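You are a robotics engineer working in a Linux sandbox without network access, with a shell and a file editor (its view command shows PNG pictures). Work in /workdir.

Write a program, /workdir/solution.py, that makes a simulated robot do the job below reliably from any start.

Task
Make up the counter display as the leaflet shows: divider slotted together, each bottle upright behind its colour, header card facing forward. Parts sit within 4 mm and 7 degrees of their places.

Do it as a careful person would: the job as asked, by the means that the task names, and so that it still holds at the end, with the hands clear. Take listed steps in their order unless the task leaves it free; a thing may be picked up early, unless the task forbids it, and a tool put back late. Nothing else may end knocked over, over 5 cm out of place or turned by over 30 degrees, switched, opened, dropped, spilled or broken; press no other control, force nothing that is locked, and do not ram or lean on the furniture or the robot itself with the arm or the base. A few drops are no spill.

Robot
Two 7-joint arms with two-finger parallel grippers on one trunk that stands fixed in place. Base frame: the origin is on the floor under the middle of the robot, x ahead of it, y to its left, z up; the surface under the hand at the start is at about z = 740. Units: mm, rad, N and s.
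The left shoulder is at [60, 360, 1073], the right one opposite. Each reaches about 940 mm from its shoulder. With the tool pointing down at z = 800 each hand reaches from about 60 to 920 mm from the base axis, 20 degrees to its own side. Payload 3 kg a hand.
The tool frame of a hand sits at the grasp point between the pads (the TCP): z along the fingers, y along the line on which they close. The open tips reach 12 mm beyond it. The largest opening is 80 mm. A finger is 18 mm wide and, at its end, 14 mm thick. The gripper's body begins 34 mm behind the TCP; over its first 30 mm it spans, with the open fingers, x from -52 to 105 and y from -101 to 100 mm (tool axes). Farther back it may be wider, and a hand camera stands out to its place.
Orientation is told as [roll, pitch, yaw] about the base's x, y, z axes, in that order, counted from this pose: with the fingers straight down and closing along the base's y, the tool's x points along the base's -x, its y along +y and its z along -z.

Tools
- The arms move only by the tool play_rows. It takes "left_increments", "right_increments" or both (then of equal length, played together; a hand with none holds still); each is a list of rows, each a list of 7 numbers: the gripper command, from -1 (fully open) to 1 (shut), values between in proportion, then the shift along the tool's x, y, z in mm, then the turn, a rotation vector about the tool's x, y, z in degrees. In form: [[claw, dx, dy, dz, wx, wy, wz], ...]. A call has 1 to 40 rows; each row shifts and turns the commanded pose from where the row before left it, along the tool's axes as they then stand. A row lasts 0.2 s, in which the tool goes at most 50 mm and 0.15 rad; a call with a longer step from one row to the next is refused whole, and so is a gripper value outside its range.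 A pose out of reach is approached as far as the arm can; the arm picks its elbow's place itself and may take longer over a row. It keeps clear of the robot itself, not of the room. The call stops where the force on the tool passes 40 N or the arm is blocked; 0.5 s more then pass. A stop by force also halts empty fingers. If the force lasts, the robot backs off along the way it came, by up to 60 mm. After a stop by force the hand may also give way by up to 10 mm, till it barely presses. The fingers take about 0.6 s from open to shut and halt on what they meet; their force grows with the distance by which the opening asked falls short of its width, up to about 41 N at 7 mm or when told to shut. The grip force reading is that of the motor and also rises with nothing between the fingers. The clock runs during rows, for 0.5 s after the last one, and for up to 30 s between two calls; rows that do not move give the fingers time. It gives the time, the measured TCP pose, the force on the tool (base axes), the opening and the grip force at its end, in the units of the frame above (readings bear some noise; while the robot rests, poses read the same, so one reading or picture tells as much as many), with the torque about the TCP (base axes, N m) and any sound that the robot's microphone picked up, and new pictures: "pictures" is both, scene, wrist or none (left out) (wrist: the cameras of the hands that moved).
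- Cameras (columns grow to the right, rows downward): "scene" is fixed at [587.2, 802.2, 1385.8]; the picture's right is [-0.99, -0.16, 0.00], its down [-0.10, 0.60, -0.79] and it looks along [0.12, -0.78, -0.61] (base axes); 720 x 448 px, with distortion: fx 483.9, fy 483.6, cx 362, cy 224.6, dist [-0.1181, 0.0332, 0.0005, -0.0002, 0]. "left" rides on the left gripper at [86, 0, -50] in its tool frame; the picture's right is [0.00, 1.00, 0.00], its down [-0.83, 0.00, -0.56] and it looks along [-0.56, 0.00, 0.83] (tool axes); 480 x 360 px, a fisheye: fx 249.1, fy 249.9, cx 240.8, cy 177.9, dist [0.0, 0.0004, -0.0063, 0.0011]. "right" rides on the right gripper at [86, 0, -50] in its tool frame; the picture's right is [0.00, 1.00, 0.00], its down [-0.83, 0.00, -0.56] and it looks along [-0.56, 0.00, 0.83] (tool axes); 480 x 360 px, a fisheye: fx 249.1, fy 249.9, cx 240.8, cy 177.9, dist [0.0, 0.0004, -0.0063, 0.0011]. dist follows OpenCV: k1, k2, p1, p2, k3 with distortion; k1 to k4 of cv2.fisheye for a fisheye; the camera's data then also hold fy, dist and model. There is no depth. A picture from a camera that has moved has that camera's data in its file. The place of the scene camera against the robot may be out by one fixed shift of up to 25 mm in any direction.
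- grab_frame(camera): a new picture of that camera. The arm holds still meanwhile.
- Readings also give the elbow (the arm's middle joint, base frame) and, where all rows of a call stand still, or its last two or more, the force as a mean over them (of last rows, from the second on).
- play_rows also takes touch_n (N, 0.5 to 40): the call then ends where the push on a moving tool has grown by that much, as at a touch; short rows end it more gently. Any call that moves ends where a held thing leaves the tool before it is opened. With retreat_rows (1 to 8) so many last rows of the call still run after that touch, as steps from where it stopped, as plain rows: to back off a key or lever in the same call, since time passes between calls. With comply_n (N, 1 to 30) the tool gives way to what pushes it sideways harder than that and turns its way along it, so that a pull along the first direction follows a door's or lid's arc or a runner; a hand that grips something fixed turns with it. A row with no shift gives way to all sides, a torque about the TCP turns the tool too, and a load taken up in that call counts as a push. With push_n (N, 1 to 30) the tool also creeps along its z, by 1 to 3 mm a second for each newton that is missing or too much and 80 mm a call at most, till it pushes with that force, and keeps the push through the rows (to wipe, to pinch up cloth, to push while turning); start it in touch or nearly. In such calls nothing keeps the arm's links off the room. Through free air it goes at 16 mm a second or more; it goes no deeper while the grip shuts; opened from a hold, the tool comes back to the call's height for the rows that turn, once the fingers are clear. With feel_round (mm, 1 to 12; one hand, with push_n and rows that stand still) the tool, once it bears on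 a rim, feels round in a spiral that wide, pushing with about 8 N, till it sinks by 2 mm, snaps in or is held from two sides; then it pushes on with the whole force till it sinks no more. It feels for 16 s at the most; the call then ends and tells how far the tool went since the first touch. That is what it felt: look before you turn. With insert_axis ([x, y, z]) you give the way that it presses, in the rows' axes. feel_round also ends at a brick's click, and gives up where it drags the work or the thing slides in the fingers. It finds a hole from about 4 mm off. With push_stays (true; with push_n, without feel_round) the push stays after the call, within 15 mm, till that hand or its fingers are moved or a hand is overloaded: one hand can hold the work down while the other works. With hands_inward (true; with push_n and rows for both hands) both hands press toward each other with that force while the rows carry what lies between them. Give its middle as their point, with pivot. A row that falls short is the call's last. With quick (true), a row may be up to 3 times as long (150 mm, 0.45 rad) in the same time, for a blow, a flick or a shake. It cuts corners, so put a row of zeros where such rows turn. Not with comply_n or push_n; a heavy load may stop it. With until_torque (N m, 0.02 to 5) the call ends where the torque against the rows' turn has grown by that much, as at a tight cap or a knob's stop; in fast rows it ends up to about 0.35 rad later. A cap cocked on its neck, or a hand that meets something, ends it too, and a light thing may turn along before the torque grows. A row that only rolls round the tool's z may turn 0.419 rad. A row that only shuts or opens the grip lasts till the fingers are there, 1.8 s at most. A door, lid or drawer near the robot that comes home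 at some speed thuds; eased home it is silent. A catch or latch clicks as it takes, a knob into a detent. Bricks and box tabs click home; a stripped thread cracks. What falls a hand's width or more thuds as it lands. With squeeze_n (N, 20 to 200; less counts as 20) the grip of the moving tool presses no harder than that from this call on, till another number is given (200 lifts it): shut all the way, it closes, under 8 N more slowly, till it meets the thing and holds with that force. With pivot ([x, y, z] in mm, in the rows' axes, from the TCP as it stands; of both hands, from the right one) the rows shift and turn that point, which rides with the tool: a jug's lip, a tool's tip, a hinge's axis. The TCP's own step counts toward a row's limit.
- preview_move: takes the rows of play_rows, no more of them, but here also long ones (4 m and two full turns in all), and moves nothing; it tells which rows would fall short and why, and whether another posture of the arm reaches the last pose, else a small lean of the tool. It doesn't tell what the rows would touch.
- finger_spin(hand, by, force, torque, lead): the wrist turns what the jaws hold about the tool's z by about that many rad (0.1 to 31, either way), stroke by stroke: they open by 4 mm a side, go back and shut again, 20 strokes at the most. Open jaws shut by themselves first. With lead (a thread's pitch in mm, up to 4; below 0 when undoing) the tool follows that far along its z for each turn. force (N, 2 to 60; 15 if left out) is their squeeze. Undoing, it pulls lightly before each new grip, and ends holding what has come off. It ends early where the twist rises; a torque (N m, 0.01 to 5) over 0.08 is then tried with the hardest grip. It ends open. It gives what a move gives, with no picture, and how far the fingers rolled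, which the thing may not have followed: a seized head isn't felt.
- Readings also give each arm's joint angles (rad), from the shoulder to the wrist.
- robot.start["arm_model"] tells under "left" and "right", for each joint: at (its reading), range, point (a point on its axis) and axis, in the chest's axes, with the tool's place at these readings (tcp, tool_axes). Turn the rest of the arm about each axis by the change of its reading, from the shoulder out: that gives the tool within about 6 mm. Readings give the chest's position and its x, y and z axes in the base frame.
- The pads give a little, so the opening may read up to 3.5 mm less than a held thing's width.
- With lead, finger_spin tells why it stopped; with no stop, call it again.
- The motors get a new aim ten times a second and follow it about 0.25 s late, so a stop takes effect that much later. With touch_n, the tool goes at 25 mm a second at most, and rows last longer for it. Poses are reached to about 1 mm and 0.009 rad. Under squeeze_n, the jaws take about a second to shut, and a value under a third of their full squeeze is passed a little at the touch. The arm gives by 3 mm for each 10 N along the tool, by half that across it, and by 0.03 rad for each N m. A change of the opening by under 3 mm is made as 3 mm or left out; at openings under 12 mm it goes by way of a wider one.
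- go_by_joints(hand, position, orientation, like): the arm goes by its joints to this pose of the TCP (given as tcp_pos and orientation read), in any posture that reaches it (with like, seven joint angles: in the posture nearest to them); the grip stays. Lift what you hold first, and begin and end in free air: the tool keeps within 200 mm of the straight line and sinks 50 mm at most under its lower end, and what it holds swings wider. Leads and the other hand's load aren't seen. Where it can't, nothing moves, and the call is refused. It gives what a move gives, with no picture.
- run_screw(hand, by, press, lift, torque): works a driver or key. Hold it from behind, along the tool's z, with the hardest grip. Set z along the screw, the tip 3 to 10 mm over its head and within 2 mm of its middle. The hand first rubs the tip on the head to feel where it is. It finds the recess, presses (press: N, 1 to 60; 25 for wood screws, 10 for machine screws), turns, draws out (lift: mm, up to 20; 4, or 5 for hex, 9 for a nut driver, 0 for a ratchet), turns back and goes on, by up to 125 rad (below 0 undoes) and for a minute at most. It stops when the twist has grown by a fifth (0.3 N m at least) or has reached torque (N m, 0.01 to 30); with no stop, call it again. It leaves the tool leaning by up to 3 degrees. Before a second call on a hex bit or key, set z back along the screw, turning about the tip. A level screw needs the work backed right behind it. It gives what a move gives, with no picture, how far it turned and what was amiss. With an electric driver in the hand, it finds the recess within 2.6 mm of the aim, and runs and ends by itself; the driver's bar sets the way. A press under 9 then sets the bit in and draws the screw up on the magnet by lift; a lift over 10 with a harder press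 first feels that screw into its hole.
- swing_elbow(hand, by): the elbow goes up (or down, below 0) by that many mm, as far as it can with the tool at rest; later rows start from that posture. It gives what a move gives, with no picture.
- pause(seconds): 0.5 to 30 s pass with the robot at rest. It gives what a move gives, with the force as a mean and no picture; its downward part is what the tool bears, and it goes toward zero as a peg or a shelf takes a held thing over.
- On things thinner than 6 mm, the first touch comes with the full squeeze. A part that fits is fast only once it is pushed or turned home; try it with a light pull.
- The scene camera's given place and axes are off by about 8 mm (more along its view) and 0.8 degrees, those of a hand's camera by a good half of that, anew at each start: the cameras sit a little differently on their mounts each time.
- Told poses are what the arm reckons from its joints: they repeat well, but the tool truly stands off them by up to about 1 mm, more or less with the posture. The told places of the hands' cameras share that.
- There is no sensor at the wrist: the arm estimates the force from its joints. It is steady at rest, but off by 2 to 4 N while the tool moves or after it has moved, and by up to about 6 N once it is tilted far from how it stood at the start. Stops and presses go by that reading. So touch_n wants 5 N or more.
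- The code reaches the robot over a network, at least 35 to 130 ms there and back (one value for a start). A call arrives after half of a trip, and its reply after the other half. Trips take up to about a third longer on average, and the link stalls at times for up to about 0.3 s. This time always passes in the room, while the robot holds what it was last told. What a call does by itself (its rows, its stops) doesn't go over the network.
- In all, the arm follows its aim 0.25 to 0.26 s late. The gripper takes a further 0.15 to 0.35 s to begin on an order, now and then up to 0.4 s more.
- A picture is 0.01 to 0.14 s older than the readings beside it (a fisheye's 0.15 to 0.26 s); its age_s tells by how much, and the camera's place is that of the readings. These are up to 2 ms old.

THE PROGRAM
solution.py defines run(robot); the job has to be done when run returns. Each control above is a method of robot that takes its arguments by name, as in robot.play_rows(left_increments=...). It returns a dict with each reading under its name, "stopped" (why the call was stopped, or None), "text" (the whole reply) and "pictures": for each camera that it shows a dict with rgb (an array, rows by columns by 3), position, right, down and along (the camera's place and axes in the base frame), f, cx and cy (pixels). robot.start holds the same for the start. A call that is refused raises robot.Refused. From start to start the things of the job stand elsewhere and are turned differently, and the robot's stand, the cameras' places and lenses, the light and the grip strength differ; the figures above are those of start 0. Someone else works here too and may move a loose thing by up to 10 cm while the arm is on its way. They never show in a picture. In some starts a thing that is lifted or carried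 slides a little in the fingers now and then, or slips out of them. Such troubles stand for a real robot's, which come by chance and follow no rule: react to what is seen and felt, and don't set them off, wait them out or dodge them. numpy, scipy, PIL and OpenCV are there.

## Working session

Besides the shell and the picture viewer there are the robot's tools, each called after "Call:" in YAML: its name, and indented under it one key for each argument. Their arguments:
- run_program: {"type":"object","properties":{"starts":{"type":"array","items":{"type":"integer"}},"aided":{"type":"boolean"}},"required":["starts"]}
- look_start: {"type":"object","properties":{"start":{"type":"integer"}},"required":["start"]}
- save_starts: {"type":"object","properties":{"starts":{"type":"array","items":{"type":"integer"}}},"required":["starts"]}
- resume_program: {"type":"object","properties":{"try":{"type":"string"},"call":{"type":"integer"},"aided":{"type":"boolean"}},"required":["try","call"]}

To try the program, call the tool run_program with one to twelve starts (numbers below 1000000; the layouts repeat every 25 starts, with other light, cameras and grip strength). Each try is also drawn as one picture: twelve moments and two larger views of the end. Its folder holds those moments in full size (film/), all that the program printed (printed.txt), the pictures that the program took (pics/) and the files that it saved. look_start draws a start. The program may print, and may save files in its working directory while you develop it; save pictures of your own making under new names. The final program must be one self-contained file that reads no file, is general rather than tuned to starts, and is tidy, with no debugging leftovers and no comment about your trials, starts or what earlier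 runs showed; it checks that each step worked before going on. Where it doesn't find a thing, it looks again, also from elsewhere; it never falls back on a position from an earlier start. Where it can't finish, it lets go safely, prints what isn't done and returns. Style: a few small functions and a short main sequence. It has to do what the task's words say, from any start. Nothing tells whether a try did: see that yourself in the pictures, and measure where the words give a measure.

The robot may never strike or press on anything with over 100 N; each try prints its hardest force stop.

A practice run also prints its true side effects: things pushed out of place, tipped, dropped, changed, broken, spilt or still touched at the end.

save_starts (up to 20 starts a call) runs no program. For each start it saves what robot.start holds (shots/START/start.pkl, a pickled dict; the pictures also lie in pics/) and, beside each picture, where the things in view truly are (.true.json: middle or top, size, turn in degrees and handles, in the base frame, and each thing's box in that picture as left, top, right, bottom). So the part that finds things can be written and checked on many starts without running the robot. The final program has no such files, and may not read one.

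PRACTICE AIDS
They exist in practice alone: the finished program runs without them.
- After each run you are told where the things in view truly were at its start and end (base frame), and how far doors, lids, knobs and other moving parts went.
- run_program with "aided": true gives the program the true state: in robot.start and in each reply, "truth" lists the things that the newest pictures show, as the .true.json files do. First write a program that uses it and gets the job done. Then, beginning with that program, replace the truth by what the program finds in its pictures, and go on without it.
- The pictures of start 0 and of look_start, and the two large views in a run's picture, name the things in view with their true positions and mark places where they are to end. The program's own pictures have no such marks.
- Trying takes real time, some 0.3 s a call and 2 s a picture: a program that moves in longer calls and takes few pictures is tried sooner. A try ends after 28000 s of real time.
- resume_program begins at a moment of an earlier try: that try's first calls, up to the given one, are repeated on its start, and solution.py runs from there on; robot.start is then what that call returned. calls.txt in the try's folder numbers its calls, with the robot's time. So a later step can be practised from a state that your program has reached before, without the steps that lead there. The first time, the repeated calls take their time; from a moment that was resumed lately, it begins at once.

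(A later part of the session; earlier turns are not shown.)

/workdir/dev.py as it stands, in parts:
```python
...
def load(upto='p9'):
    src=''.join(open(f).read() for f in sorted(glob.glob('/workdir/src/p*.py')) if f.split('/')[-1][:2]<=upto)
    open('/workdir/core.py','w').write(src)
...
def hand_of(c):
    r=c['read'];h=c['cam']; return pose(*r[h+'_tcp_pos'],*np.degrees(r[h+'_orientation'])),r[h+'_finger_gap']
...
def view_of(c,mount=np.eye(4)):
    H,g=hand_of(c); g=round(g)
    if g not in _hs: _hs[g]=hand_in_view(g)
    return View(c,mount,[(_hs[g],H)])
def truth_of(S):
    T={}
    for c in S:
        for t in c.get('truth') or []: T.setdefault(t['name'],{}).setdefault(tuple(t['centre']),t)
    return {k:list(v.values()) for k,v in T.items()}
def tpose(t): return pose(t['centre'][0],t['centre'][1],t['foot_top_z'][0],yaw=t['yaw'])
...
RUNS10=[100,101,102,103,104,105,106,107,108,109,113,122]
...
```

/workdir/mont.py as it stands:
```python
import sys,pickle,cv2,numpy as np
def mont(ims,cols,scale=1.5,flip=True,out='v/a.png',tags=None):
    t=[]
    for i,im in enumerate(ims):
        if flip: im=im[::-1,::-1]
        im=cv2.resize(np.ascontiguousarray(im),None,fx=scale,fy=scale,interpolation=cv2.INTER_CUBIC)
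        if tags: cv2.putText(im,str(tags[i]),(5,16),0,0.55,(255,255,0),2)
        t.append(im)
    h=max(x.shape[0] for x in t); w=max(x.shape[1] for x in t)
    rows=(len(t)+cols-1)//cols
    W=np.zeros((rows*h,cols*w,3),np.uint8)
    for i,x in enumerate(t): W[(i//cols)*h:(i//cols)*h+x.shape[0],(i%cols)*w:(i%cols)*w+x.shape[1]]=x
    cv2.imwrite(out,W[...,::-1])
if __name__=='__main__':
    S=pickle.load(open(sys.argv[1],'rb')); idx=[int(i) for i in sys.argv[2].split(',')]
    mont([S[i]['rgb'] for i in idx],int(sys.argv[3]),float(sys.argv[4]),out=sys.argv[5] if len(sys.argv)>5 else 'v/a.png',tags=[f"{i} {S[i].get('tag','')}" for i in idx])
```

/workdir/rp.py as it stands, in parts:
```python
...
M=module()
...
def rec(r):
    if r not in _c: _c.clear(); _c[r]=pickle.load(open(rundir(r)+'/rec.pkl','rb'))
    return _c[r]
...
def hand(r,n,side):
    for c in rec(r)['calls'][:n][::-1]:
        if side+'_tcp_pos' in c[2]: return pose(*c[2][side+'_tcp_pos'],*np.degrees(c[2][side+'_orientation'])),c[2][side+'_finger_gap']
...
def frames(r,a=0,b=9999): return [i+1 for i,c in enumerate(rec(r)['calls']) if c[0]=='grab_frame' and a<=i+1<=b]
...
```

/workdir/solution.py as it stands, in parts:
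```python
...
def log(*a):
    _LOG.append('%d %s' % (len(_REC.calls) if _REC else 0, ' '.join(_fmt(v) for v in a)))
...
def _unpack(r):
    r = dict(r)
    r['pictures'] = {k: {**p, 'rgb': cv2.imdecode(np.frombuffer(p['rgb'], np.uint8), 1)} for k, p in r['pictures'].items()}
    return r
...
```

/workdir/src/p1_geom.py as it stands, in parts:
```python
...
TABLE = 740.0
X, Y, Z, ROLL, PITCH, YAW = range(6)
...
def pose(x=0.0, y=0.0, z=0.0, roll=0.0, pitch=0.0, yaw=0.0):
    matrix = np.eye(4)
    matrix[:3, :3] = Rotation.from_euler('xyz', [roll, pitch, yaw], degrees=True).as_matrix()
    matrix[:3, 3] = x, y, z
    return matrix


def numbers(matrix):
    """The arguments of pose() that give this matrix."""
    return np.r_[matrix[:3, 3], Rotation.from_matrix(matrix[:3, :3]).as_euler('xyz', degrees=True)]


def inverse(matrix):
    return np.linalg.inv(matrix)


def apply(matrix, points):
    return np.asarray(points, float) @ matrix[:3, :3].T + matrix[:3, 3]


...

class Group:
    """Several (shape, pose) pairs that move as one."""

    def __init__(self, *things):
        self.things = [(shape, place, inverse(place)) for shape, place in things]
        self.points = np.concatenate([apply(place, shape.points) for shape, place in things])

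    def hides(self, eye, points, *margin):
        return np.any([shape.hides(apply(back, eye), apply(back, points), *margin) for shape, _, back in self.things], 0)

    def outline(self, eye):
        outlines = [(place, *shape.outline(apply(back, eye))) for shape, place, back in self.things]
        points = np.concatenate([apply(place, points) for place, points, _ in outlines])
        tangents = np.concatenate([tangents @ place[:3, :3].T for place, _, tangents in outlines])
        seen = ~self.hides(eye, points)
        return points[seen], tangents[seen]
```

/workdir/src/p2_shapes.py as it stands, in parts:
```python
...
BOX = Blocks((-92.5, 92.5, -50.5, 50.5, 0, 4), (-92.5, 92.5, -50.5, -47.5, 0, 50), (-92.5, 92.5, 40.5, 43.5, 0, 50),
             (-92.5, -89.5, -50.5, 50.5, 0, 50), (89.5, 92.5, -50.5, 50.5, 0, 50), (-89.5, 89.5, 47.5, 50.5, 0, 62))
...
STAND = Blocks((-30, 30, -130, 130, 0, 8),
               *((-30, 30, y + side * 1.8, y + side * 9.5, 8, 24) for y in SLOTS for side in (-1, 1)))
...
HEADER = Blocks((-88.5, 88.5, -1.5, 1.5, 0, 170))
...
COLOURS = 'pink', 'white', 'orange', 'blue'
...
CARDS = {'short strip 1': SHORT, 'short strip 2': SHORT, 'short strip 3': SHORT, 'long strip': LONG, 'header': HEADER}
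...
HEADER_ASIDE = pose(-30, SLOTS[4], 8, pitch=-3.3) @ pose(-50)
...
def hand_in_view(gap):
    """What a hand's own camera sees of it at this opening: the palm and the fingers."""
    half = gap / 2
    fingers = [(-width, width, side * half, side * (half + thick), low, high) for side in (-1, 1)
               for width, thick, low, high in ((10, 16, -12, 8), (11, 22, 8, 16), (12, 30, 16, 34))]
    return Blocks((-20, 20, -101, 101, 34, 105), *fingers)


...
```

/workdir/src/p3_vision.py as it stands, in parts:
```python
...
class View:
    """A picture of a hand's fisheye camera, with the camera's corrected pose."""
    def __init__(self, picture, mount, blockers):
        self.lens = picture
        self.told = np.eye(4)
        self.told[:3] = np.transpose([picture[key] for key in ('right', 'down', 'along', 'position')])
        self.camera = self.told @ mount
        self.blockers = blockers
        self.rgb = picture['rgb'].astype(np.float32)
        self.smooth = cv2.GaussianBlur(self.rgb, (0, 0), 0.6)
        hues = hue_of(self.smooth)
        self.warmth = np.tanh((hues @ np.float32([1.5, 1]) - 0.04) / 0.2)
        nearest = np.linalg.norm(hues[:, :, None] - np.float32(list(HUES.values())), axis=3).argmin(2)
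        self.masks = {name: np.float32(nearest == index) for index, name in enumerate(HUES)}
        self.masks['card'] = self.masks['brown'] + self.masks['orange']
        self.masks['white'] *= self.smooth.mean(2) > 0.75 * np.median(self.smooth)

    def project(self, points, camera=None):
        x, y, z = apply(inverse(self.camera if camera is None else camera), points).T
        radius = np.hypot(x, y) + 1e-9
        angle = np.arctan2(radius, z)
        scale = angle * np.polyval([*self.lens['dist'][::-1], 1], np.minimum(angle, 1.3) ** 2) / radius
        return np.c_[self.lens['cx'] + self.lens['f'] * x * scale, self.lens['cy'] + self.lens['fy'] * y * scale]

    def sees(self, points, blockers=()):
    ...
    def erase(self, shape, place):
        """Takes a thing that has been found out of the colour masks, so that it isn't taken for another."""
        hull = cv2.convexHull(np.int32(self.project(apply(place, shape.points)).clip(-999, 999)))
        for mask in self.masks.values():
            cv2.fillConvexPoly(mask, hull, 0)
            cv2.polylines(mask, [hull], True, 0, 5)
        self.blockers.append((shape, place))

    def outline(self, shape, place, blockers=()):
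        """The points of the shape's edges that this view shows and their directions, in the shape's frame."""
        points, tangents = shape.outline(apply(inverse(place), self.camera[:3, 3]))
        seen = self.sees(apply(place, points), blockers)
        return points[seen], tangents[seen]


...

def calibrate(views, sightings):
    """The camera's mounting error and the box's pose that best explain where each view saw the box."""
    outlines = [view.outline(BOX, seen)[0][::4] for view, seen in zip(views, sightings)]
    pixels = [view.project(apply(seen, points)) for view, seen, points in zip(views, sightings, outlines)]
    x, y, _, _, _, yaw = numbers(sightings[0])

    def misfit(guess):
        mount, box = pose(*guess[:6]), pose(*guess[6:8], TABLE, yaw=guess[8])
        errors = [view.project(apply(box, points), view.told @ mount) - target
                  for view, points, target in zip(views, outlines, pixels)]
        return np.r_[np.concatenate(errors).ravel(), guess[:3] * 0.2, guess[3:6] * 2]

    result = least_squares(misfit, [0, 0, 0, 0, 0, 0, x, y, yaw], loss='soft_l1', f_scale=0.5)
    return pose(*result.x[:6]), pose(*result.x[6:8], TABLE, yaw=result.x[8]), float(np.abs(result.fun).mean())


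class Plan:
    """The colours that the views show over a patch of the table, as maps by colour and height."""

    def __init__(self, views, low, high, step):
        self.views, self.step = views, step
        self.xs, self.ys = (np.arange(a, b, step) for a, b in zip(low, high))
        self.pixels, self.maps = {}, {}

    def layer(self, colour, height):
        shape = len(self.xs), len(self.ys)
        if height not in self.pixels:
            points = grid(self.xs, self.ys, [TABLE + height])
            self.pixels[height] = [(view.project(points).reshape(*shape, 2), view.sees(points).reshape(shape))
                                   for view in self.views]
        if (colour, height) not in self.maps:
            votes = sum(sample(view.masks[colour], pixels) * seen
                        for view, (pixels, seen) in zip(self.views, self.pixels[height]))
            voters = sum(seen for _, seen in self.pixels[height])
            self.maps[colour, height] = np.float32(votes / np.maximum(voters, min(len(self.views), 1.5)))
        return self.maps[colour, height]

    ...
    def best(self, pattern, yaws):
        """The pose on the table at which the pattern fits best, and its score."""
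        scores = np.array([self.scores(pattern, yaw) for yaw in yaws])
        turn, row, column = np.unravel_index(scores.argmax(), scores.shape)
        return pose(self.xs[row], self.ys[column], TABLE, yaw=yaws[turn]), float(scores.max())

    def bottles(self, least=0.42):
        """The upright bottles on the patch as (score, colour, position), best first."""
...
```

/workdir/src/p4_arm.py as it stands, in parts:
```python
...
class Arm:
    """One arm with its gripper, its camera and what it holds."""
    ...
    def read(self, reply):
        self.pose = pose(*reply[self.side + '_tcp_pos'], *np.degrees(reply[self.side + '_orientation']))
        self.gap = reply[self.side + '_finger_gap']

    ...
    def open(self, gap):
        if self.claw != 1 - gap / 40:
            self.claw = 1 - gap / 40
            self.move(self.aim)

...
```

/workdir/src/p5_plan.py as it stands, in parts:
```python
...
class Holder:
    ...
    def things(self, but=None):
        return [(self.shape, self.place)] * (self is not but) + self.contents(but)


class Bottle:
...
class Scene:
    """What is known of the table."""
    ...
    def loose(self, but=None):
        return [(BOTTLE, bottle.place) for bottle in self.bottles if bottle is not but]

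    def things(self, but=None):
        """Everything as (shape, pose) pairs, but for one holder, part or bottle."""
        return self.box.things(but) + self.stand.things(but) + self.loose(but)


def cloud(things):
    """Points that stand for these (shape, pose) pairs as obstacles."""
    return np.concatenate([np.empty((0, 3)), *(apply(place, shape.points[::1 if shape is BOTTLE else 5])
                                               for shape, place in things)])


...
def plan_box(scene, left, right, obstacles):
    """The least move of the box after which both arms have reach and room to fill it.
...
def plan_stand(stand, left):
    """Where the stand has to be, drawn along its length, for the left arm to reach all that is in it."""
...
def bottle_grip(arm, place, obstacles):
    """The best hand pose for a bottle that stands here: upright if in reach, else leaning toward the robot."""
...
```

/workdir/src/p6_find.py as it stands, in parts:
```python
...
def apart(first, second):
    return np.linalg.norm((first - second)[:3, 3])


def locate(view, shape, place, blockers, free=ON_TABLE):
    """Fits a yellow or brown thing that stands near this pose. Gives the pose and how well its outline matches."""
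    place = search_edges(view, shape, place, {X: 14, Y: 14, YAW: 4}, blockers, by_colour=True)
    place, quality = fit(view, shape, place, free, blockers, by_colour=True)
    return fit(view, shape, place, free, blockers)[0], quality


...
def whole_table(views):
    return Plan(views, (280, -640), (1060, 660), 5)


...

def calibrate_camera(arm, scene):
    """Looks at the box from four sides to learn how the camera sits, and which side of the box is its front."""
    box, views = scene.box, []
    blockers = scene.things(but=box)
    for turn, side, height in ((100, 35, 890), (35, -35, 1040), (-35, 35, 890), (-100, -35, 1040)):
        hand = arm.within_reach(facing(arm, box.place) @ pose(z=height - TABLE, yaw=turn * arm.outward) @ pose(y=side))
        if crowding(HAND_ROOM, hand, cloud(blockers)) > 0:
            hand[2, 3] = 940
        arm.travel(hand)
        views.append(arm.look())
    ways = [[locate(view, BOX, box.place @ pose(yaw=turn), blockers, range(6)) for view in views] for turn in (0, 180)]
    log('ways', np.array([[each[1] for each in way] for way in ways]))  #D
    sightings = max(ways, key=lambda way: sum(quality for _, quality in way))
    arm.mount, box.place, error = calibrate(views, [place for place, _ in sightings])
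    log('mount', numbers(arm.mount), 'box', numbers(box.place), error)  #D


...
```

View /workdir/v/a.png

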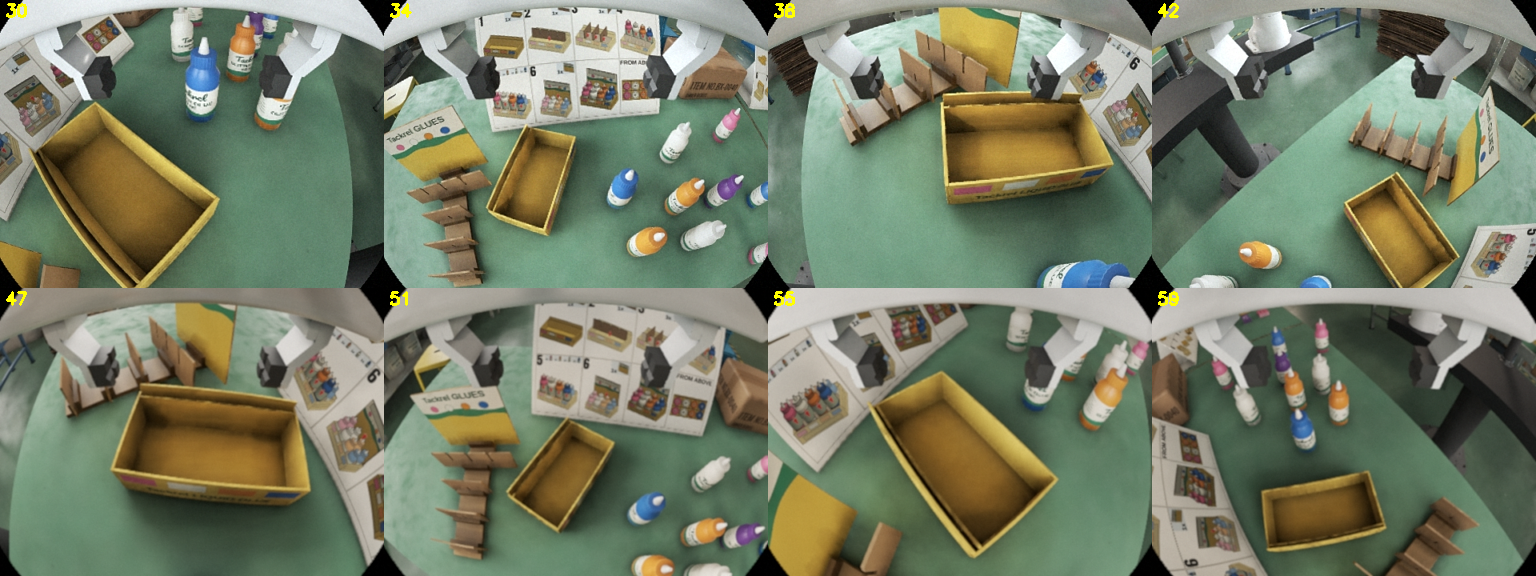

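```bash
cd /workdir && cat dev.py | head -70; python - <<'E'
import pickle
d=pickle.load(open('/workdir/runs/010_start100/shots.pkl','rb'))
print(type(d), len(d)); 
x=d[0] if isinstance(d,list) else d
print(type(x), x.keys() if isinstance(x,dict) else [type(y) for y in x])
E
./lg 017_start0 60 999 | grep -e in_hand -e seated -e plan -e cpu -e SETB | cut -c1-150; ./lg 017_start0 100 135 all | cut -c1-130
```

```text
import glob,pickle,time,cv2,numpy as np
np.set_printoptions(suppress=True,linewidth=200,precision=2)
def load(upto='p9'):
    src=''.join(open(f).read() for f in sorted(glob.glob('/workdir/src/p*.py')) if f.split('/')[-1][:2]<=upto)
    open('/workdir/core.py','w').write(src)
load()
from core import *
from mont import mont
def hand_of(c):
    r=c['read'];h=c['cam']; return pose(*r[h+'_tcp_pos'],*np.degrees(r[h+'_orientation'])),r[h+'_finger_gap']
_hs={}
def view_of(c,mount=np.eye(4)):
    H,g=hand_of(c); g=round(g)
    if g not in _hs: _hs[g]=hand_in_view(g)
    return View(c,mount,[(_hs[g],H)])
def truth_of(S):
    T={}
    for c in S:
        for t in c.get('truth') or []: T.setdefault(t['name'],{}).setdefault(tuple(t['centre']),t)
    return {k:list(v.values()) for k,v in T.items()}
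def tpose(t): return pose(t['centre'][0],t['centre'][1],t['foot_top_z'][0],yaw=t['yaw'])
def overlay(v,items,scale=3,crop=True,blockers=(),pad=15):
    im=cv2.resize(v.rgb.astype(np.uint8),None,fx=scale,fy=scale,interpolation=cv2.INTER_CUBIC); al=[]
    for k,(sh,pl) in enumerate(items):
        p,_=v.outline(sh,pl,blockers)
        if not len(p): continue
        uv=(v.project(apply(pl,p))+0.5)*scale-0.5; al.append(uv)
        for u in uv: cv2.circle(im,(int(u[0]*16),int(u[1]*16)),16,[(255,0,0),(0,255,255),(255,0,255)][k%3],-1,cv2.LINE_AA,4)
    if crop and al:
        al=np.concatenate(al); a=np.maximum(al.min(0)-pad*scale,0).astype(int); b=(al.max(0)+pad*scale).astype(int); im=im[a[1]:b[1],a[0]:b[0]]
    return im
RUNS10=[100,101,102,103,104,105,106,107,108,109,113,122]
def union(parts):
    b=[]
    for sh,off in parts:
        for lo,hi in zip(sh.low+off,sh.high+off): b.append(np.c_[lo,hi].ravel())
    return Blocks(*b)
import core
core.log=lambda *a:None
import json
def layout(s):
    T={}
    for c in ['scene','left','right']:
        for t in json.load(open(f'shots/{s}/pics/000_{c}.true.json'))['things']: T[(t['name'],tuple(t['centre']))]=t
    sc=Scene()
    for t in T.values():
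        if 'box' in t['name']: sc.box=tpose(t)
        if 'long' in t['name']: sc.stand=sc.stand_home=pose(*t['centre'][:2],740,yaw=t['yaw'])@pose(y=-55)
        if 'bottle' in t['name']: sc.bottles.append(Bottle(t['name'].split()[0],t['centre'][:2]))
    class R: start=pickle.load(open(f'shots/{s}/start.pkl','rb'))
    return sc,Arm(R,'left'),Arm(R,'right')
<class 'list'> 15
<class 'dict'> dict_keys(['position', 'right', 'down', 'along', 'f', 'cx', 'cy', 'fy', 'dist', 'model', 'age_s', 'rgb', 'tag', 'cam', 'read', 'truth'])
62 plan -30.00 [-150.0 -30.0] 0.00
125 card_in_hand [-55.9 -1.9 -46.3 0.0 0.2 0.2] 0.85 [-2.6 0.0 1.9 -0.0 1.3 -0.0] 0.95
129 seated [1.8 -0.3 -0.5 -0.0 -0.1 0.1]
167 card_in_hand [-21.3 -0.8 -46.3 -0.0 -0.1 0.1] 0.94 [0.0 0.0 0.8 0.0 -0.2 -0.0] 0.98
171 seated [1.1 -0.7 0.1 -0.4 0.1 0.0]
200 card_in_hand [-20.8 -1.1 -46.2 0.0 0.2 0.1] 0.92 [-0.4 0.0 1.2 0.0 0.1 -0.0] 0.94
204 seated [1.7 -0.6 -0.1 0.0 0.1 0.1]
233 card_in_hand [-20.4 -1.1 -46.9 -0.0 -0.1 0.1] 0.93 [-1.2 0.0 1.3 -0.0 0.1 -0.0] 0.98
237 seated [0.8 0.1 0.1 -0.2 0.1 -0.1]
264 bottle_in_hand [0.7 -0.1 -94.1 -0.0 -0.0 -0.0] 0.55 [-0.2 -0.3 -0.8 -0.4 1.0 -0.0] 0.63
267 bottle_in_hand [0.2 -0.4 -94.1 -0.0 -0.0 -0.0] 0.66 [-0.4 -0.3 -0.5 -0.6 1.0 -0.0] 0.70
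269 seated [0.7 -0.4 0.0 -0.3 -0.0 0.1]
288 bottle_in_hand [0.6 -0.1 -92.8 0.0 -0.1 0.0] 0.47 [-1.0 -0.7 -0.4 -0.8 1.4 -0.0] 0.63
291 bottle_in_hand [-0.4 -0.8 -92.8 0.0 -0.1 0.0] 0.58 [-0.2 -0.3 -0.5 -0.4 1.1 -0.0] 0.66
293 seated [0.4 0.2 0.4 -0.1 -0.2 0.1]
312 bottle_in_hand [0.1 -0.2 -93.1 0.0 -0.1 -0.0] 0.58 [-0.7 -0.9 0.3 -1.0 0.6 -0.0] 0.79
315 bottle_in_hand [-0.1 -0.6 -93.1 0.0 -0.1 -0.0] 0.59 [-0.8 -0.8 -0.2 -0.9 0.9 -0.0] 0.71
317 seated [0.6 0.2 0.1 0.1 -0.1 -0.3]
338 bottle_in_hand [0.1 0.0 -93.7 0.0 -0.2 -0.0] 0.60 [0.1 -0.3 -1.5 -0.3 0.9 -0.0] 0.66
341 bottle_in_hand [-0.0 0.4 -93.7 0.0 -0.2 -0.0] 0.58 [-0.1 -0.2 -1.5 -0.2 1.3 -0.0] 0.70
343 seated [0.2 0.1 0.1 0.1 0.0 -0.0]
383 bottle_in_hand [0.5 -0.2 -93.8 -0.0 0.0 0.0] 0.65 [-0.5 -0.4 0.0 -0.5 0.5 -0.0] 0.72
386 bottle_in_hand [0.1 -0.3 -93.8 -0.0 0.0 0.0] 0.61 [-0.6 -0.5 -0.4 -0.7 1.0 -0.0] 0.78
388 seated [0.1 -0.4 -0.4 -0.3 0.1 -0.1]
428 bottle_in_hand [1.2 0.5 -93.7 0.0 -0.0 0.0] 0.55 [-1.0 0.2 -1.1 0.3 1.9 0.0] 0.72
431 bottle_in_hand [0.5 0.2 -93.7 0.0 -0.0 0.0] 0.58 [-0.8 0.1 -0.9 0.1 1.8 0.0] 0.78
433 seated [0.4 -0.2 -0.2 -0.1 -0.0 0.2]
473 bottle_in_hand [0.3 0.0 -93.1 -0.0 -0.2 0.0] 0.70 [-0.9 -0.4 0.8 -0.5 0.5 -0.0] 0.79
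476 bottle_in_hand [-0.4 -0.2 -93.1 -0.0 -0.2 0.0] 0.63 [-0.9 -0.4 0.4 -0.5 0.9 -0.0] 0.72
478 seated [0.1 -1.1 -0.4 -0.3 0.1 -0.1]
497 bottle_in_hand [0.5 0.6 -93.3 -0.0 0.0 -0.0] 0.58 [-0.2 -1.0 -0.7 -0.6 0.7 -0.0] 0.69
500 bottle_in_hand [-0.2 -0.3 -93.3 -0.0 0.0 -0.0] 0.57 [-0.4 -0.3 -1.3 -0.5 1.4 -0.0] 0.75
502 seated [0.0 0.3 0.4 0.1 0.0 0.0]
524 card_in_hand [39.9 1.2 -154.0 -0.0 -0.1 0.3] 0.69 [-3.3 0.1 1.6 0.0 0.3 -0.0] 0.77
528 seated [-0.7 0.3 -0.3 0.2 -0.0 -0.1]
537 cpu 36.39
100   l [807.3 409.0 902.9 1.2 0.0 -75.8] e [0.1 -0.2 -0.2 0.2 -0.1 0.4] g 21.90 F (1.90 1.20 0.60) 
101   l [807.2 408.9 902.9 1.3 -0.0 -75.7] e [-0.1 -0.3 -0.3 0.1 -0.0 0.2] g 3.00 F (1.50 1.30 0.70) 
102   l [791.9 497.1 897.7 -1.0 -3.4 -75.9] e [0.4 0.1 0.7 0.2 0.0 -0.0] g 3.00 F (2.10 0.70 -0.30) 
103   l [792.0 497.0 897.9 -1.0 -3.3 -76.0] e [-0.1 0.1 0.2 0.2 0.0 0.0] g 21.90 F (2.20 0.80 0.40) 
104   l [792.0 499.1 932.9 -0.9 -3.3 -76.0] e [0.9 -0.0 0.5 0.1 0.0 0.1] g 21.90 F (1.40 0.00 -0.80) 
105   l [792.1 498.9 933.0 -0.9 -3.3 -76.0] e [0.6 -0.0 0.4 0.1 0.0 0.1] g 79.40 F (1.40 0.00 -0.80) 
106   l [792.1 498.8 960.0 -0.9 -3.3 -76.1] e [0.2 -0.0 -0.8 0.1 0.0 0.1] g 79.40 F (2.60 0.90 -1.20) 
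107   l [755.4 344.7 960.0 0.0 0.0 -30.8] e [-0.2 0.0 0.3 -0.2 0.1 -0.2] g 79.40 F (-0.50 0.10 0.30) 
108   l [755.4 344.7 945.0 0.0 0.0 -30.8] e [-0.5 0.5 0.7 -0.1 0.1 -0.3] g 79.40 F (0.70 1.00 -0.10) 
110 confirm stand [715.0 345.6 -75.4] moved [-0.7 1.1 0.5] 0.89
110 find_card long strip [0.4 54.9 8.0 0.1 0.0 -0.0] 0.92
111   l [755.3 344.9 945.2 -0.0 0.0 -30.9] e [-0.2 0.1 0.3 -0.2 0.1 -0.2] g 21.60 F (1.20 1.30 -1.20) 
112   l [755.3 344.9 960.0 -0.1 0.1 -31.0] e [0.1 0.0 -0.4 -0.2 0.1 -0.2] g 21.60 F (0.90 1.80 -1.60) 
113   l [782.3 304.8 960.0 0.1 0.0 -75.4] e [0.0 0.6 -0.4 0.0 0.3 -0.3] g 21.60 F (0.20 2.30 -0.70) 
114   l [782.3 304.8 830.0 0.1 0.0 -75.4] e [0.1 0.1 0.3 0.2 0.3 -0.1] g 21.60 F (0.50 1.30 -1.00) 
116 confirm stand [714.7 345.7 -75.4] moved [-0.2 -0.3 -0.0] 0.93
117   l [782.0 304.9 830.1 0.1 0.0 -75.4] e [0.1 0.2 -0.2 0.2 0.3 -0.1] g 21.60 F (0.60 1.60 -1.10) 
118   l [782.0 304.9 795.0 0.1 0.0 -75.4] e [-0.1 0.5 -0.3 0.0 -0.2 -0.1] g 21.60 F (0.50 0.80 -2.20) 
119   l [782.1 304.9 794.9 0.1 -0.0 -75.4] e [-0.2 0.3 -0.4 0.0 -0.1 0.4] g 3.00 F (0.40 0.70 -2.00) 
120   l [782.2 305.0 824.8 0.1 -0.1 -75.3] e [0.1 -0.4 -0.5 0.0 -0.1 0.3] g 3.00 F (1.20 -0.30 0.70) 
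121   l [782.1 305.0 990.0 0.1 -0.1 -75.2] e [-1.4 -0.3 -0.7 0.0 -0.1 0.2] g 3.00 F (0.60 1.10 -1.80) 
122   l [616.3 117.9 990.0 0.0 -0.2 137.8] e [0.7 -0.4 0.4 -0.1 0.2 0.1] g 3.00 F (-0.70 1.20 2.00) 
123   l [616.3 117.9 865.5 0.0 -0.2 137.8] e [0.0 0.4 0.1 -0.0 0.1 -0.3] g 3.00 F (-0.60 0.70 -0.70) 
125 confirm box [660.5 83.6 -42.2] moved [0.0 0.8 0.0] 0.96
125 card_in_hand [-55.9 -1.9 -46.3 0.0 0.2 0.2] 0.85 [-2.6 0.0 1.9 -0.0 1.3 -0.0] 0.95
126   l [615.1 117.8 846.7 -0.0 3.8 137.5] e [0.3 -0.1 0.2 0.1 0.1 0.0] g 3.00 F (1.20 3.00 -0.90) 
127 snap
128   l [614.6 118.3 793.5 0.0 -0.2 137.5] e [0.3 0.1 0.9 0.0 0.2 0.1] g 3.00 F (1.30 1.30 -0.60) 
129   l [614.6 118.3 786.5 0.0 -0.2 137.5] e [0.2 -0.2 3.6 0.0 -0.1 0.1] g 3.00 F (1.20 -0.10 -0.60) TOUCH 5
129 seated [1.8 -0.3 -0.5 -0.0 -0.1 0.1]
130 snap
131   l [614.6 118.6 790.1 0.0 -0.2 137.6] e [-0.1 -0.1 -0.1 0.0 0.0 0.0] g 4.10 F (1.30 -0.10 -0.80) 
133   l [614.6 118.6 790.1 0.0 -0.2 137.6] e [-0.1 -0.1 0.0 0.0 0.0 0.0] g 7.80 F (1.30 0.00 -0.90) 
135 tilt -0.35 0.69
```

```bash
cd /workdir && python - <<'E'
import re
def sub(f,a,b,cnt=1):
    s=open(f).read(); assert a in s,(f,a); open(f,'w').write(s.replace(a,b,cnt))
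f='src/p3_vision.py'
sub(f,"        self.blockers = blockers\n","        self.blockers, self.erased = blockers, []\n")
sub(f,"        self.masks['card'] = self.masks['brown'] + self.masks['orange']\n","")
sub(f,"        self.blockers.append((shape, place))\n","        self.erased.append((shape, place))\n")
sub(f,"view.sees(points).reshape(shape))","view.sees(points, view.erased).reshape(shape))")
s=open(f).read()
a=s.index('def calibrate('); b=s.index('class Plan')
s=s[:a]+'''def calibrate(sightings, box):
    """The camera's mounting error and the box's pose that best explain the sightings, and the mean misfit in pixels.

    A sighting is a view, points of the box and the pixels at which that view shows them.
    """
    def misfit(guess):
        mount, place = pose(*guess[:6]), pose(*guess[6:8], TABLE, yaw=guess[8])
        errors = [view.project(apply(place, points), view.told @ mount) - pixels for view, points, pixels in sightings]
        return np.r_[np.concatenate(errors).ravel(), guess[:3] * 0.4, guess[3:6] * 4]

    result = least_squares(misfit, np.r_[np.zeros(6), numbers(box)[[X, Y, YAW]]], loss='cauchy', f_scale=0.5)
    return pose(*result.x[:6]), pose(*result.x[6:8], TABLE, yaw=result.x[8]), float(np.abs(result.fun).mean())


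'''+s[b:]
open(f,'w').write(s)
f='src/p1_geom.py'
s=open(f).read(); a=s.index('class Group'); open(f,'w').write(s[:a].rstrip()+'\n\n\n')
f='src/p6_find.py'
sub(f,"def calibrate_camera(",'''def sight_box(views, box, blockers):
    """Fits the box in view after view, each time from what the earlier ones have shown.

    Gives the summed quality of the sightings, the camera's mounting error, the box's pose and the misfit.
    """
    mount, misfit, sightings, qualities = np.eye(4), np.inf, {}, {}
    for view in views * 2:
        view.camera = view.told @ mount
        seen, qualities[view] = locate(view, BOX, box, blockers, range(6))
        points = view.outline(BOX, seen, blockers)[0][::4]
        sightings.pop(view, None)
        if qualities[view] > 0.8 and len(points) > 60:
            sightings[view] = view, points, view.project(apply(seen, points))
            mount, box, misfit = calibrate(list(sightings.values()), box)
    log('sight', np.array(list(qualities.values())), len(sightings))  #D
    return sum(qualities[view] for view in sightings), mount, box, misfit


def calibrate_camera(''')
E
cat > t2.py <<'E'
from dev import *
import rp,sys,time
core.log=lambda *a:print('   ',*a)
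def sets():
    for s in RUNS10:
        S=pickle.load(open(f'runs/010_start{s}/shots.pkl','rb'))
        if s==100: print([(c['tag'],c['cam'],np.round(numbers(hand_of(c)[0])[[0,1,2,5]])) for c in S])
        break
sets()
E
python t2.py
```

```text
[('survey', 'right', array([ 550., -198., 1098.,   -0.])), ('survey', 'right', array([ 761., -314., 1098.,   -0.])), ('survey', 'left', array([ 549.,  129., 1097.,   -0.])), ('survey', 'left', array([ 753.,  241., 1097.,    0.])), ('cal', 'left', array([757., 100., 934.,  30.])), ('cal', 'left', array([755.,  99., 933., -60.])), ('cal', 'left', array([ 755.,  100.,  933., -150.])), ('cal', 'right', array([683.,  66., 935., -30.])), ('cal', 'right', array([683.,  67., 935.,  60.])), ('cal', 'right', array([683.,  66., 935., 150.])), ('above white display bottle', 'right', array([ 560., -121.,  889.,   -0.])), ('above pink display bottle', 'right', array([ 595., -296.,  890.,   -0.])), ('at', 'right', array([ 560., -121.,  828.,   -0.])), ('gripped', 'right', array([ 560., -122.,  828.,    0.])), ('lifted', 'right', array([ 559., -122.,  948.,   -0.]))]
```

```bash
cd /workdir && cat > t2.py <<'E'
from dev import *
import rp,sys,time
core.log=lambda *a:print('   ',*a) if V else None
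V=len(sys.argv)>1
def go(name,views,tb):
    sc=Scene(); allv=views['left']+views['right']
    allv=[v for v in allv if v.survey]
    for holder in (sc.stand,sc.box):
        holder.place,score=whole_table(allv).best(holder.pattern,np.arange(-180,180,4)); erase(allv,holder.things())
    sc.bottles=[Bottle(*f[1:]) for f in whole_table(allv).bottles()]
    for side in ('right','left'):
        t=time.time()
        vs=sorted(views[side],key=lambda v:(v.survey,-v.told[2,3]))
        res=[sight_box(vs,sc.box.place@pose(yaw=turn),sc.things(but=sc.box)) for turn in (0,180)]
        q,m,b,e=max(res,key=lambda r:r[0]); sc.box.place=b
        print(name,side[0],np.array([r[0] for r in res]),'mount',np.round(numbers(m),1),'box err',np.round(numbers(inverse(tb)@b)[[0,1,5]],1),'%.2f %.1fs'%(e,time.time()-t))
for r in ['017_start1','017_start0','016_start1','016_start0']:
    views={'left':[],'right':[]}
    for k,n in enumerate(rp.frames(r)[:16]):
        c=rp.rec(r)['calls'][n-1]; side=c[1]['camera']; H,g=rp.hand(r,n,side)
        v=View(rp.M._unpack(c[2])['pictures'][side],np.eye(4),[(hand_in_view(g),H)]); v.survey=k<8; views[side].append(v)
        for t in c[2].get('truth') or []:
            if 'box' in t['name']: tb=tpose(t)
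    go(r,views,tb)
for s in RUNS10:
    S=pickle.load(open(f'runs/010_start{s}/shots.pkl','rb')); views={'left':[],'right':[]}
    for c in S:
        if c['tag'] in ('survey','cal'):
            v=view_of(c); v.survey=c['tag']=='survey'; views[c['cam']].append(v)
    go(s,views,tpose(truth_of(S)['counter box'][0]))
E
python t2.py
```

```text
017_start1 r [3.61 7.51] mount [-2.   5.6  0.8 -0.8 -0.1  0.1] box err [-0.8  1.  -0.2] 0.26 6.7s
017_start1 l [6.28 1.8 ] mount [-2.1  5.3 -2.7 -0.1 -0.1 -0.5] box err [ 1.6 -0.7 -0.4] 0.58 6.4s
017_start0 r [7.68 2.56] mount [ 1.2 -1.5 -1.3  0.1 -0.2 -0.4] box err [-0.9  0.6 -0.4] 0.31 6.6s
017_start0 l [7.54 1.76] mount [ 0.6 -0.6  4.5 -0.1 -0.5  0.3] box err [ 1.6  0.4 -0.6] 0.27 6.8s
016_start1 r [3.71 7.5 ] mount [-2.1  6.3  0.5 -0.7 -0.1  0.1] box err [-0.5  0.8 -0.2] 0.24 6.8s
016_start1 l [6.24 1.83] mount [-1.1  4.6 -2.6 -0.2 -0.1 -0.5] box err [ 1.7 -0.2 -0.4] 0.49 6.1s
016_start0 r [7.77 2.5 ] mount [ 1.9 -1.6 -1.6  0.1 -0.3 -0.5] box err [-1.1  0.8 -0.4] 0.29 7.0s
016_start0 l [7.5  1.76] mount [ 0.9 -0.5  4.7 -0.1 -0.6  0.3] box err [ 1.5  0.4 -0.5] 0.21 6.9s
100 r [4.84 0.84] mount [-1.1  5.  -5.2 -0.1 -0.3  0.1] box err [ 1.1 -1.1 -1. ] 0.39 3.6s
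100 l [4.7  0.96] mount [ 2.   1.4 -5.6 -0.1 -0.2 -0.3] box err [ 1.   1.3 -0.7] 0.38 4.0s
101 r [4.53 1.81] mount [-2.  -3.   2.6 -0.1 -0.1  0.1] box err [ 1.4 -1.  -0.5] 0.43 3.9s
101 l [4.39 0.94] mount [ 5.7  0.3 -6.6  0.2  0.2 -0.3] box err [-0.8 -0.   0.2] 0.51 3.9s
102 r [0.88 4.59] mount [-3.8 -1.4 -2.  -0.5  0.3 -0. ] box err [-0.1 -1.   0. ] 0.47 4.1s
102 l [4.77 2.82] mount [ 2.   5.   5.   0.8 -0.1 -0.7] box err [-0.6  0.5  0.6] 0.31 3.6s
103 r [0.92 3.82] mount [ 2.9 -2.8 -4.5  0.4  0.3  0. ] box err [-1.2 -0.6 -0.2] 0.13 3.6s
103 l [4.79 1.68] mount [-1.2  0.7  3.4  0.1  0.2  0.3] box err [0.1 1.6 0.1] 0.26 3.7s
104 r [4.66 0.  ] mount [ 5.1 -1.4 -8.1  0.3  0.1 -0. ] box err [-0.1 -1.7  0. ] 0.46 3.9s
104 l [4.57 2.71] mount [ 2.  -2.1  4.4 -0.2 -0.1 -0.6] box err [-0.7  1.2  0.9] 0.31 4.0s
105 r [4.73 0.8 ] mount [ 1.5  2.1 -2.7  0.2  0.  -0.3] box err [ 0.7 -1.8 -0.8] 0.19 3.7s
105 l [4.85 0.89] mount [-0.4  4.2  0.3  0.   0.1  0.7] box err [-0.2 -0.4 -0.6] 0.27 3.7s
106 r [2.64 4.73] mount [-0.8  3.1 11.7 -0.7  0.1  0.7] box err [-1.6 -0.3  0. ] 0.44 4.1s
106 l [4.77 0.83] mount [-4.8 -0.2  0.7  0.2  1.2 -0.1] box err [ 0.9 -0.2  0.3] 0.40 4.4s
107 r [4.46 4.78] mount [-0.9 -1.1 -5.2  0.3  0.2 -0.2] box err [ 0.2 -0.3 -0.1] 0.37 4.5s
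107 l [4.8  0.91] mount [ 1.2 -1.7  3.5  0.  -0.2 -0. ] box err [-0.4 -1.  -0. ] 0.27 4.1s
108 r [4.48 2.76] mount [-2.5  4.8 -1.1 -0.1  0.7 -0.6] box err [1.  0.8 0.3] 0.27 4.4s
108 l [4.67 0.95] mount [-5.1 -7.3  6.4 -0.1  0.1 -0.8] box err [ 0.3 -1.1  0.6] 0.41 4.1s
109 r [2.61 4.8 ] mount [ 0.4  4.9 -1.2  0.1  0.3  0.2] box err [-1.8  1.2 -0.1] 0.37 4.1s
109 l [4.72 0.92] mount [-3.  -2.5 -0.  -0.   1.2 -0.9] box err [ 1.4 -2.   1.1] 0.43 3.9s
113 r [1.72 4.79] mount [-2.6 -2.1  2.2  0.4 -0.2  0.1] box err [ 1.1 -0.4 -0. ] 0.41 4.1s
113 l [4.72 0.93] mount [-2.9  2.2  5.2 -0.4  0.1 -0.6] box err [-1.4 -1.5 -0.2] 0.28 3.7s
122 r [0.86 4.68] mount [-1.5 -2.6  4.6 -0.2  0.5 -0.3] box err [-0.3 -1.9  0.3] 0.35 4.1s
122 l [4.81 0.  ] mount [-2.4 -0.9 13.3 -0.   0.3 -0.3] box err [0.1 0.  0.4] 0.19 2.9s
```

```bash
cd /workdir && cat > t3.py <<'E'
from dev import *
import rp,sys,time
core.log=lambda *a:None
def go(name,views,T):
    sc=Scene(); allv=[v for v in views['left']+views['right'] if v.survey]
    for holder in (sc.stand,sc.box):
        holder.place,score=whole_table(allv).best(holder.pattern,np.arange(-180,180,4)); erase(allv,holder.things())
    for side in ('right','left'):
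        vs=sorted(views[side],key=lambda v:(v.survey,-v.told[2,3]))
        res=[sight_box(vs,sc.box.place@pose(yaw=turn),sc.things(but=sc.box)) for turn in (0,180)]
        q,m,b,e=max(res,key=lambda r:r[0]); sc.box.place=b
        for v in vs: v.camera=v.told@m
    for nm,vv in (('all',allv),('right',[v for v in views['right'] if v.survey])):
        F=whole_table(vv).bottles(0.2)
        ok=[min([np.linalg.norm(p-c[:2]) for n,c in T if n.startswith(col)]+[999]) for s,col,p in F]
        print(name,nm,len(T),'true',' '.join('%s%.0f'%(f[1][0],100*f[0]) for f,o in zip(F,ok) if o<20),'maxerr %.0f'%max(o for o in ok if o<20),'| false',[(f[1],round(f[0],2),f[2]) for f,o in zip(F,ok) if o>=20][:2])
for r in ['017_start1','017_start0']:
    views={'left':[],'right':[]};T=set()
    for k,n in enumerate(rp.frames(r)[:16]):
        c=rp.rec(r)['calls'][n-1]; side=c[1]['camera']; H,g=rp.hand(r,n,side)
        v=View(rp.M._unpack(c[2])['pictures'][side],np.eye(4),[(hand_in_view(g),H)]); v.survey=k<8; views[side].append(v)
        for t in c[2].get('truth') or []:
            if 'bottle' in t['name']: T.add((t['name'],tuple(t['centre'])))
    go(r,views,T)
E
python t3.py; python - <<'E'
import json,collections
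for s in range(25):
    T={}
    for c in ['scene','left','right']:
        for t in json.load(open(f'/workdir/shots/{s}/pics/000_{c}.true.json'))['things']: T[(t['name'],tuple(t['centre']))]=t
    print(s,dict(collections.Counter(k[0].split()[0][:3] for k in T if 'bottle' in k[0])).values(),end='; ')
E
```

```text
017_start1 all 9 true p72 b71 p71 o69 p69 o69 b68 w54 w49 maxerr 9 | false [('orange', 0.4, array([ 990., -180.])), ('pink', 0.37, array([995., -40.]))]
017_start1 right 9 true p74 p74 o73 p73 o72 b71 b63 w61 w45 maxerr 9 | false [('orange', 0.47, array([ 980., -180.])), ('pink', 0.44, array([995., -40.]))]
017_start0 all 9 true p75 p71 p70 b67 b67 o66 o63 w56 w53 maxerr 7 | false [('orange', 0.43, array([1020.,  -55.])), ('pink', 0.38, array([1025.,   80.]))]
017_start0 right 9 true p77 b74 p74 b72 p72 o70 o69 w55 w48 maxerr 9 | false [('orange', 0.44, array([1020.,  -60.])), ('orange', 0.4, array([1025.,  570.]))]
0 dict_values([2, 2, 2, 2, 1]); 1 dict_values([2, 2, 2, 2, 1]); 2 dict_values([2, 2, 2, 2, 1]); 3 dict_values([2, 2, 2, 2, 1]); 4 dict_values([2, 2, 2, 2, 1]); 5 dict_values([2, 2, 2, 2, 1]); 6 dict_values([2, 2, 2, 2, 1]); 7 dict_values([2, 2, 2, 2, 1]); 8 dict_values([2, 2, 2, 2, 1]); 9 dict_values([2, 2, 2, 2, 1]); 10 dict_values([2, 2, 2, 2, 1]); 11 dict_values([2, 2, 2, 2, 1]); 12 dict_values([2, 2, 2, 2, 1]); 13 dict_values([2, 2, 2, 2, 1]); 14 dict_values([2, 2, 2, 2, 1]); 15 dict_values([2, 2, 2, 2]); 16 dict_values([2, 2, 2, 2]); 17 dict_values([2, 2, 2, 2, 1]); 18 dict_values([2, 2, 2, 2, 1]); 19 dict_values([2, 2, 2, 2]); 20 dict_values([2, 2, 2, 2, 1]); 21 dict_values([2, 2, 2, 2, 1]); 22 dict_values([2, 2, 2, 2, 1]); 23 dict_values([2, 2, 2, 2]); 24 dict_values([2, 2, 2, 2, 1]); 
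```

```bash
cd /workdir && cat > t4.py <<'E'
from dev import *
import time
core.log=lambda *a:None
def lay(s):
    T={}
    for c in ['scene','left','right']:
        for t in json.load(open(f'shots/{s}/pics/000_{c}.true.json'))['things']: T[(t['name'],tuple(t['centre']))]=t
    sc=Scene(); info={}
    for t in T.values():
        if 'box' in t['name']: sc.box.place=sc.box.home=tpose(t)
        if 'long' in t['name']: sc.stand.place=sc.stand.home=pose(*t['centre'][:2],740,yaw=t['yaw'])@pose(y=-55)
        if 'header' in t['name']: info['header']=tpose(t)
        if 'bottle' in t['name']: sc.bottles.append(Bottle(t['name'].split()[0],t['centre'][:2]))
    class R: start=pickle.load(open(f'shots/{s}/start.pkl','rb'))
    return sc,Arm(R,'left'),Arm(R,'right'),info
if __name__=='__main__':
  for s in range(25):
    sc,left,right,info=lay(s); stand=sc.stand; t=time.time()
    goal=plan_stand(stand,left)
    on_stand = [(STAND, pose()), (HEADER, HEADER_ASIDE), *((CARDS[name], local) for name, local in stand.parts.items())]
    obstacles = cloud(sc.loose() + [(shape, base @ local) for shape, local in on_stand for base in (stand.place, goal)])
    rem,place,drag=plan_box(sc,left,right,obstacles)
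    lean=[round(numbers(bottle_grip(right,b.place,cloud(sc.things(but=b))))[PITCH]) for b in sc.bottles if b.colour in COLOURS]
    print(s,'hdr',np.round(numbers(inverse(stand.place)@info['header'])[[1,5]]),'box',np.round(numbers(sc.box.place)[[0,1,5]]),'->',np.round(numbers(place)[[0,1,5]]),drag and drag[0].side,'rem %.0f'%rem,'pull %.0f'%apart(goal,stand.place),'lean',[l for l in lean if l],'%.0fs'%(time.time()-t))
E
python t4.py
```

```text
0 hdr [109.  -0.] box [808. 113. -12.] -> [658.  83. -42.] left rem 0 pull 0 lean [30, 10, 20] 1s
1 hdr [108.  -0.] box [808.  72. -19.] -> [658.  42. -19.] left rem 0 pull 0 lean [5, 15] 2s
2 hdr [108.   0.] box [ 770. -114.   15.] -> [680. -34.  15.] left rem 0 pull 50 lean [] 1s
3 hdr [108.   0.] box [620. 122. 101.] -> [620. 112. 131.] right rem 0 pull 0 lean [] 0s
4 hdr [109.  -0.] box [605. -41.  46.] -> [605. -41.  46.] () rem 0 pull 0 lean [] 0s
5 hdr [109.  -0.] box [ 770. -122.  -17.] -> [680. -52. -17.] right rem 0 pull 20 lean [30] 0s
6 hdr [108.   0.] box [744.  64. 131.] -> [674.  -6.  71.] left rem 0 pull 0 lean [30, 20, 25] 2s
7 hdr [108.  -0.] box [758. 187. 167.] -> [628. 117. 137.] left rem 0 pull 0 lean [10] 1s
8 hdr [108.  -0.] box [522.  23. 145.] -> [522.  23. 145.] () rem 0 pull 0 lean [] 0s
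9 hdr [108.   0.] box [760. 134. 174.] -> [670. 104. 129.] left rem 28 pull 210 lean [10, 5, 50] 13s
10 hdr [108.  -0.] box [ 651.   32. -119.] -> [ 651.   32. -119.] () rem 0 pull 50 lean [30, 5] 0s
11 hdr [109.  -0.] box [629. 162. -16.] -> [609. 162. -46.] left rem 0 pull 0 lean [10] 0s
12 hdr [108.   0.] box [693. -20. 176.] -> [663. -20. 176.] left rem 0 pull 0 lean [] 0s
13 hdr [108.  -0.] box [ 733.  -54. -162.] -> [ 633.  -54. -162.] left rem 0 pull 130 lean [] 2s
14 hdr [108.  -0.] box [631.   3. -16.] -> [631.   3. -16.] () rem 0 pull 50 lean [] 0s
15 hdr [108.  -0.] box [ 606.  -11. -138.] -> [ 606.  -11. -138.] () rem 0 pull 20 lean [] 0s
16 hdr [108.  -0.] box [669. -39. -93.] -> [669. -39. -93.] () rem 0 pull 100 lean [10] 0s
17 hdr [108.  -0.] box [667. -54. 157.] -> [657. -44. 157.] left rem 0 pull 20 lean [5] 0s
18 hdr [108.   0.] box [782.  11. -24.] -> [692.  -9. -24.] left rem 0 pull 60 lean [40, 5, 30] 1s
19 hdr [108.   0.] box [779. -81.  48.] -> [659. -21.  48.] right rem 0 pull 0 lean [] 2s
20 hdr [109.  -0.] box [ 692.  -89. -105.] -> [ 662.  -69. -105.] left rem 0 pull 0 lean [] 0s
21 hdr [109.   0.] box [608.  54. 175.] -> [608.  54. 175.] () rem 0 pull 40 lean [] 0s
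22 hdr [109.   0.] box [690.  91.  95.] -> [650.  81. 140.] left rem 0 pull 0 lean [] 1s
23 hdr [108.   0.] box [671.  78. -82.] -> [661.  78. -67.] left rem 0 pull 20 lean [5, 10] 0s
24 hdr [109.   0.] box [ 750.  -43. -140.] -> [ 670.   -3. -140.] left rem 0 pull 0 lean [] 1s
```

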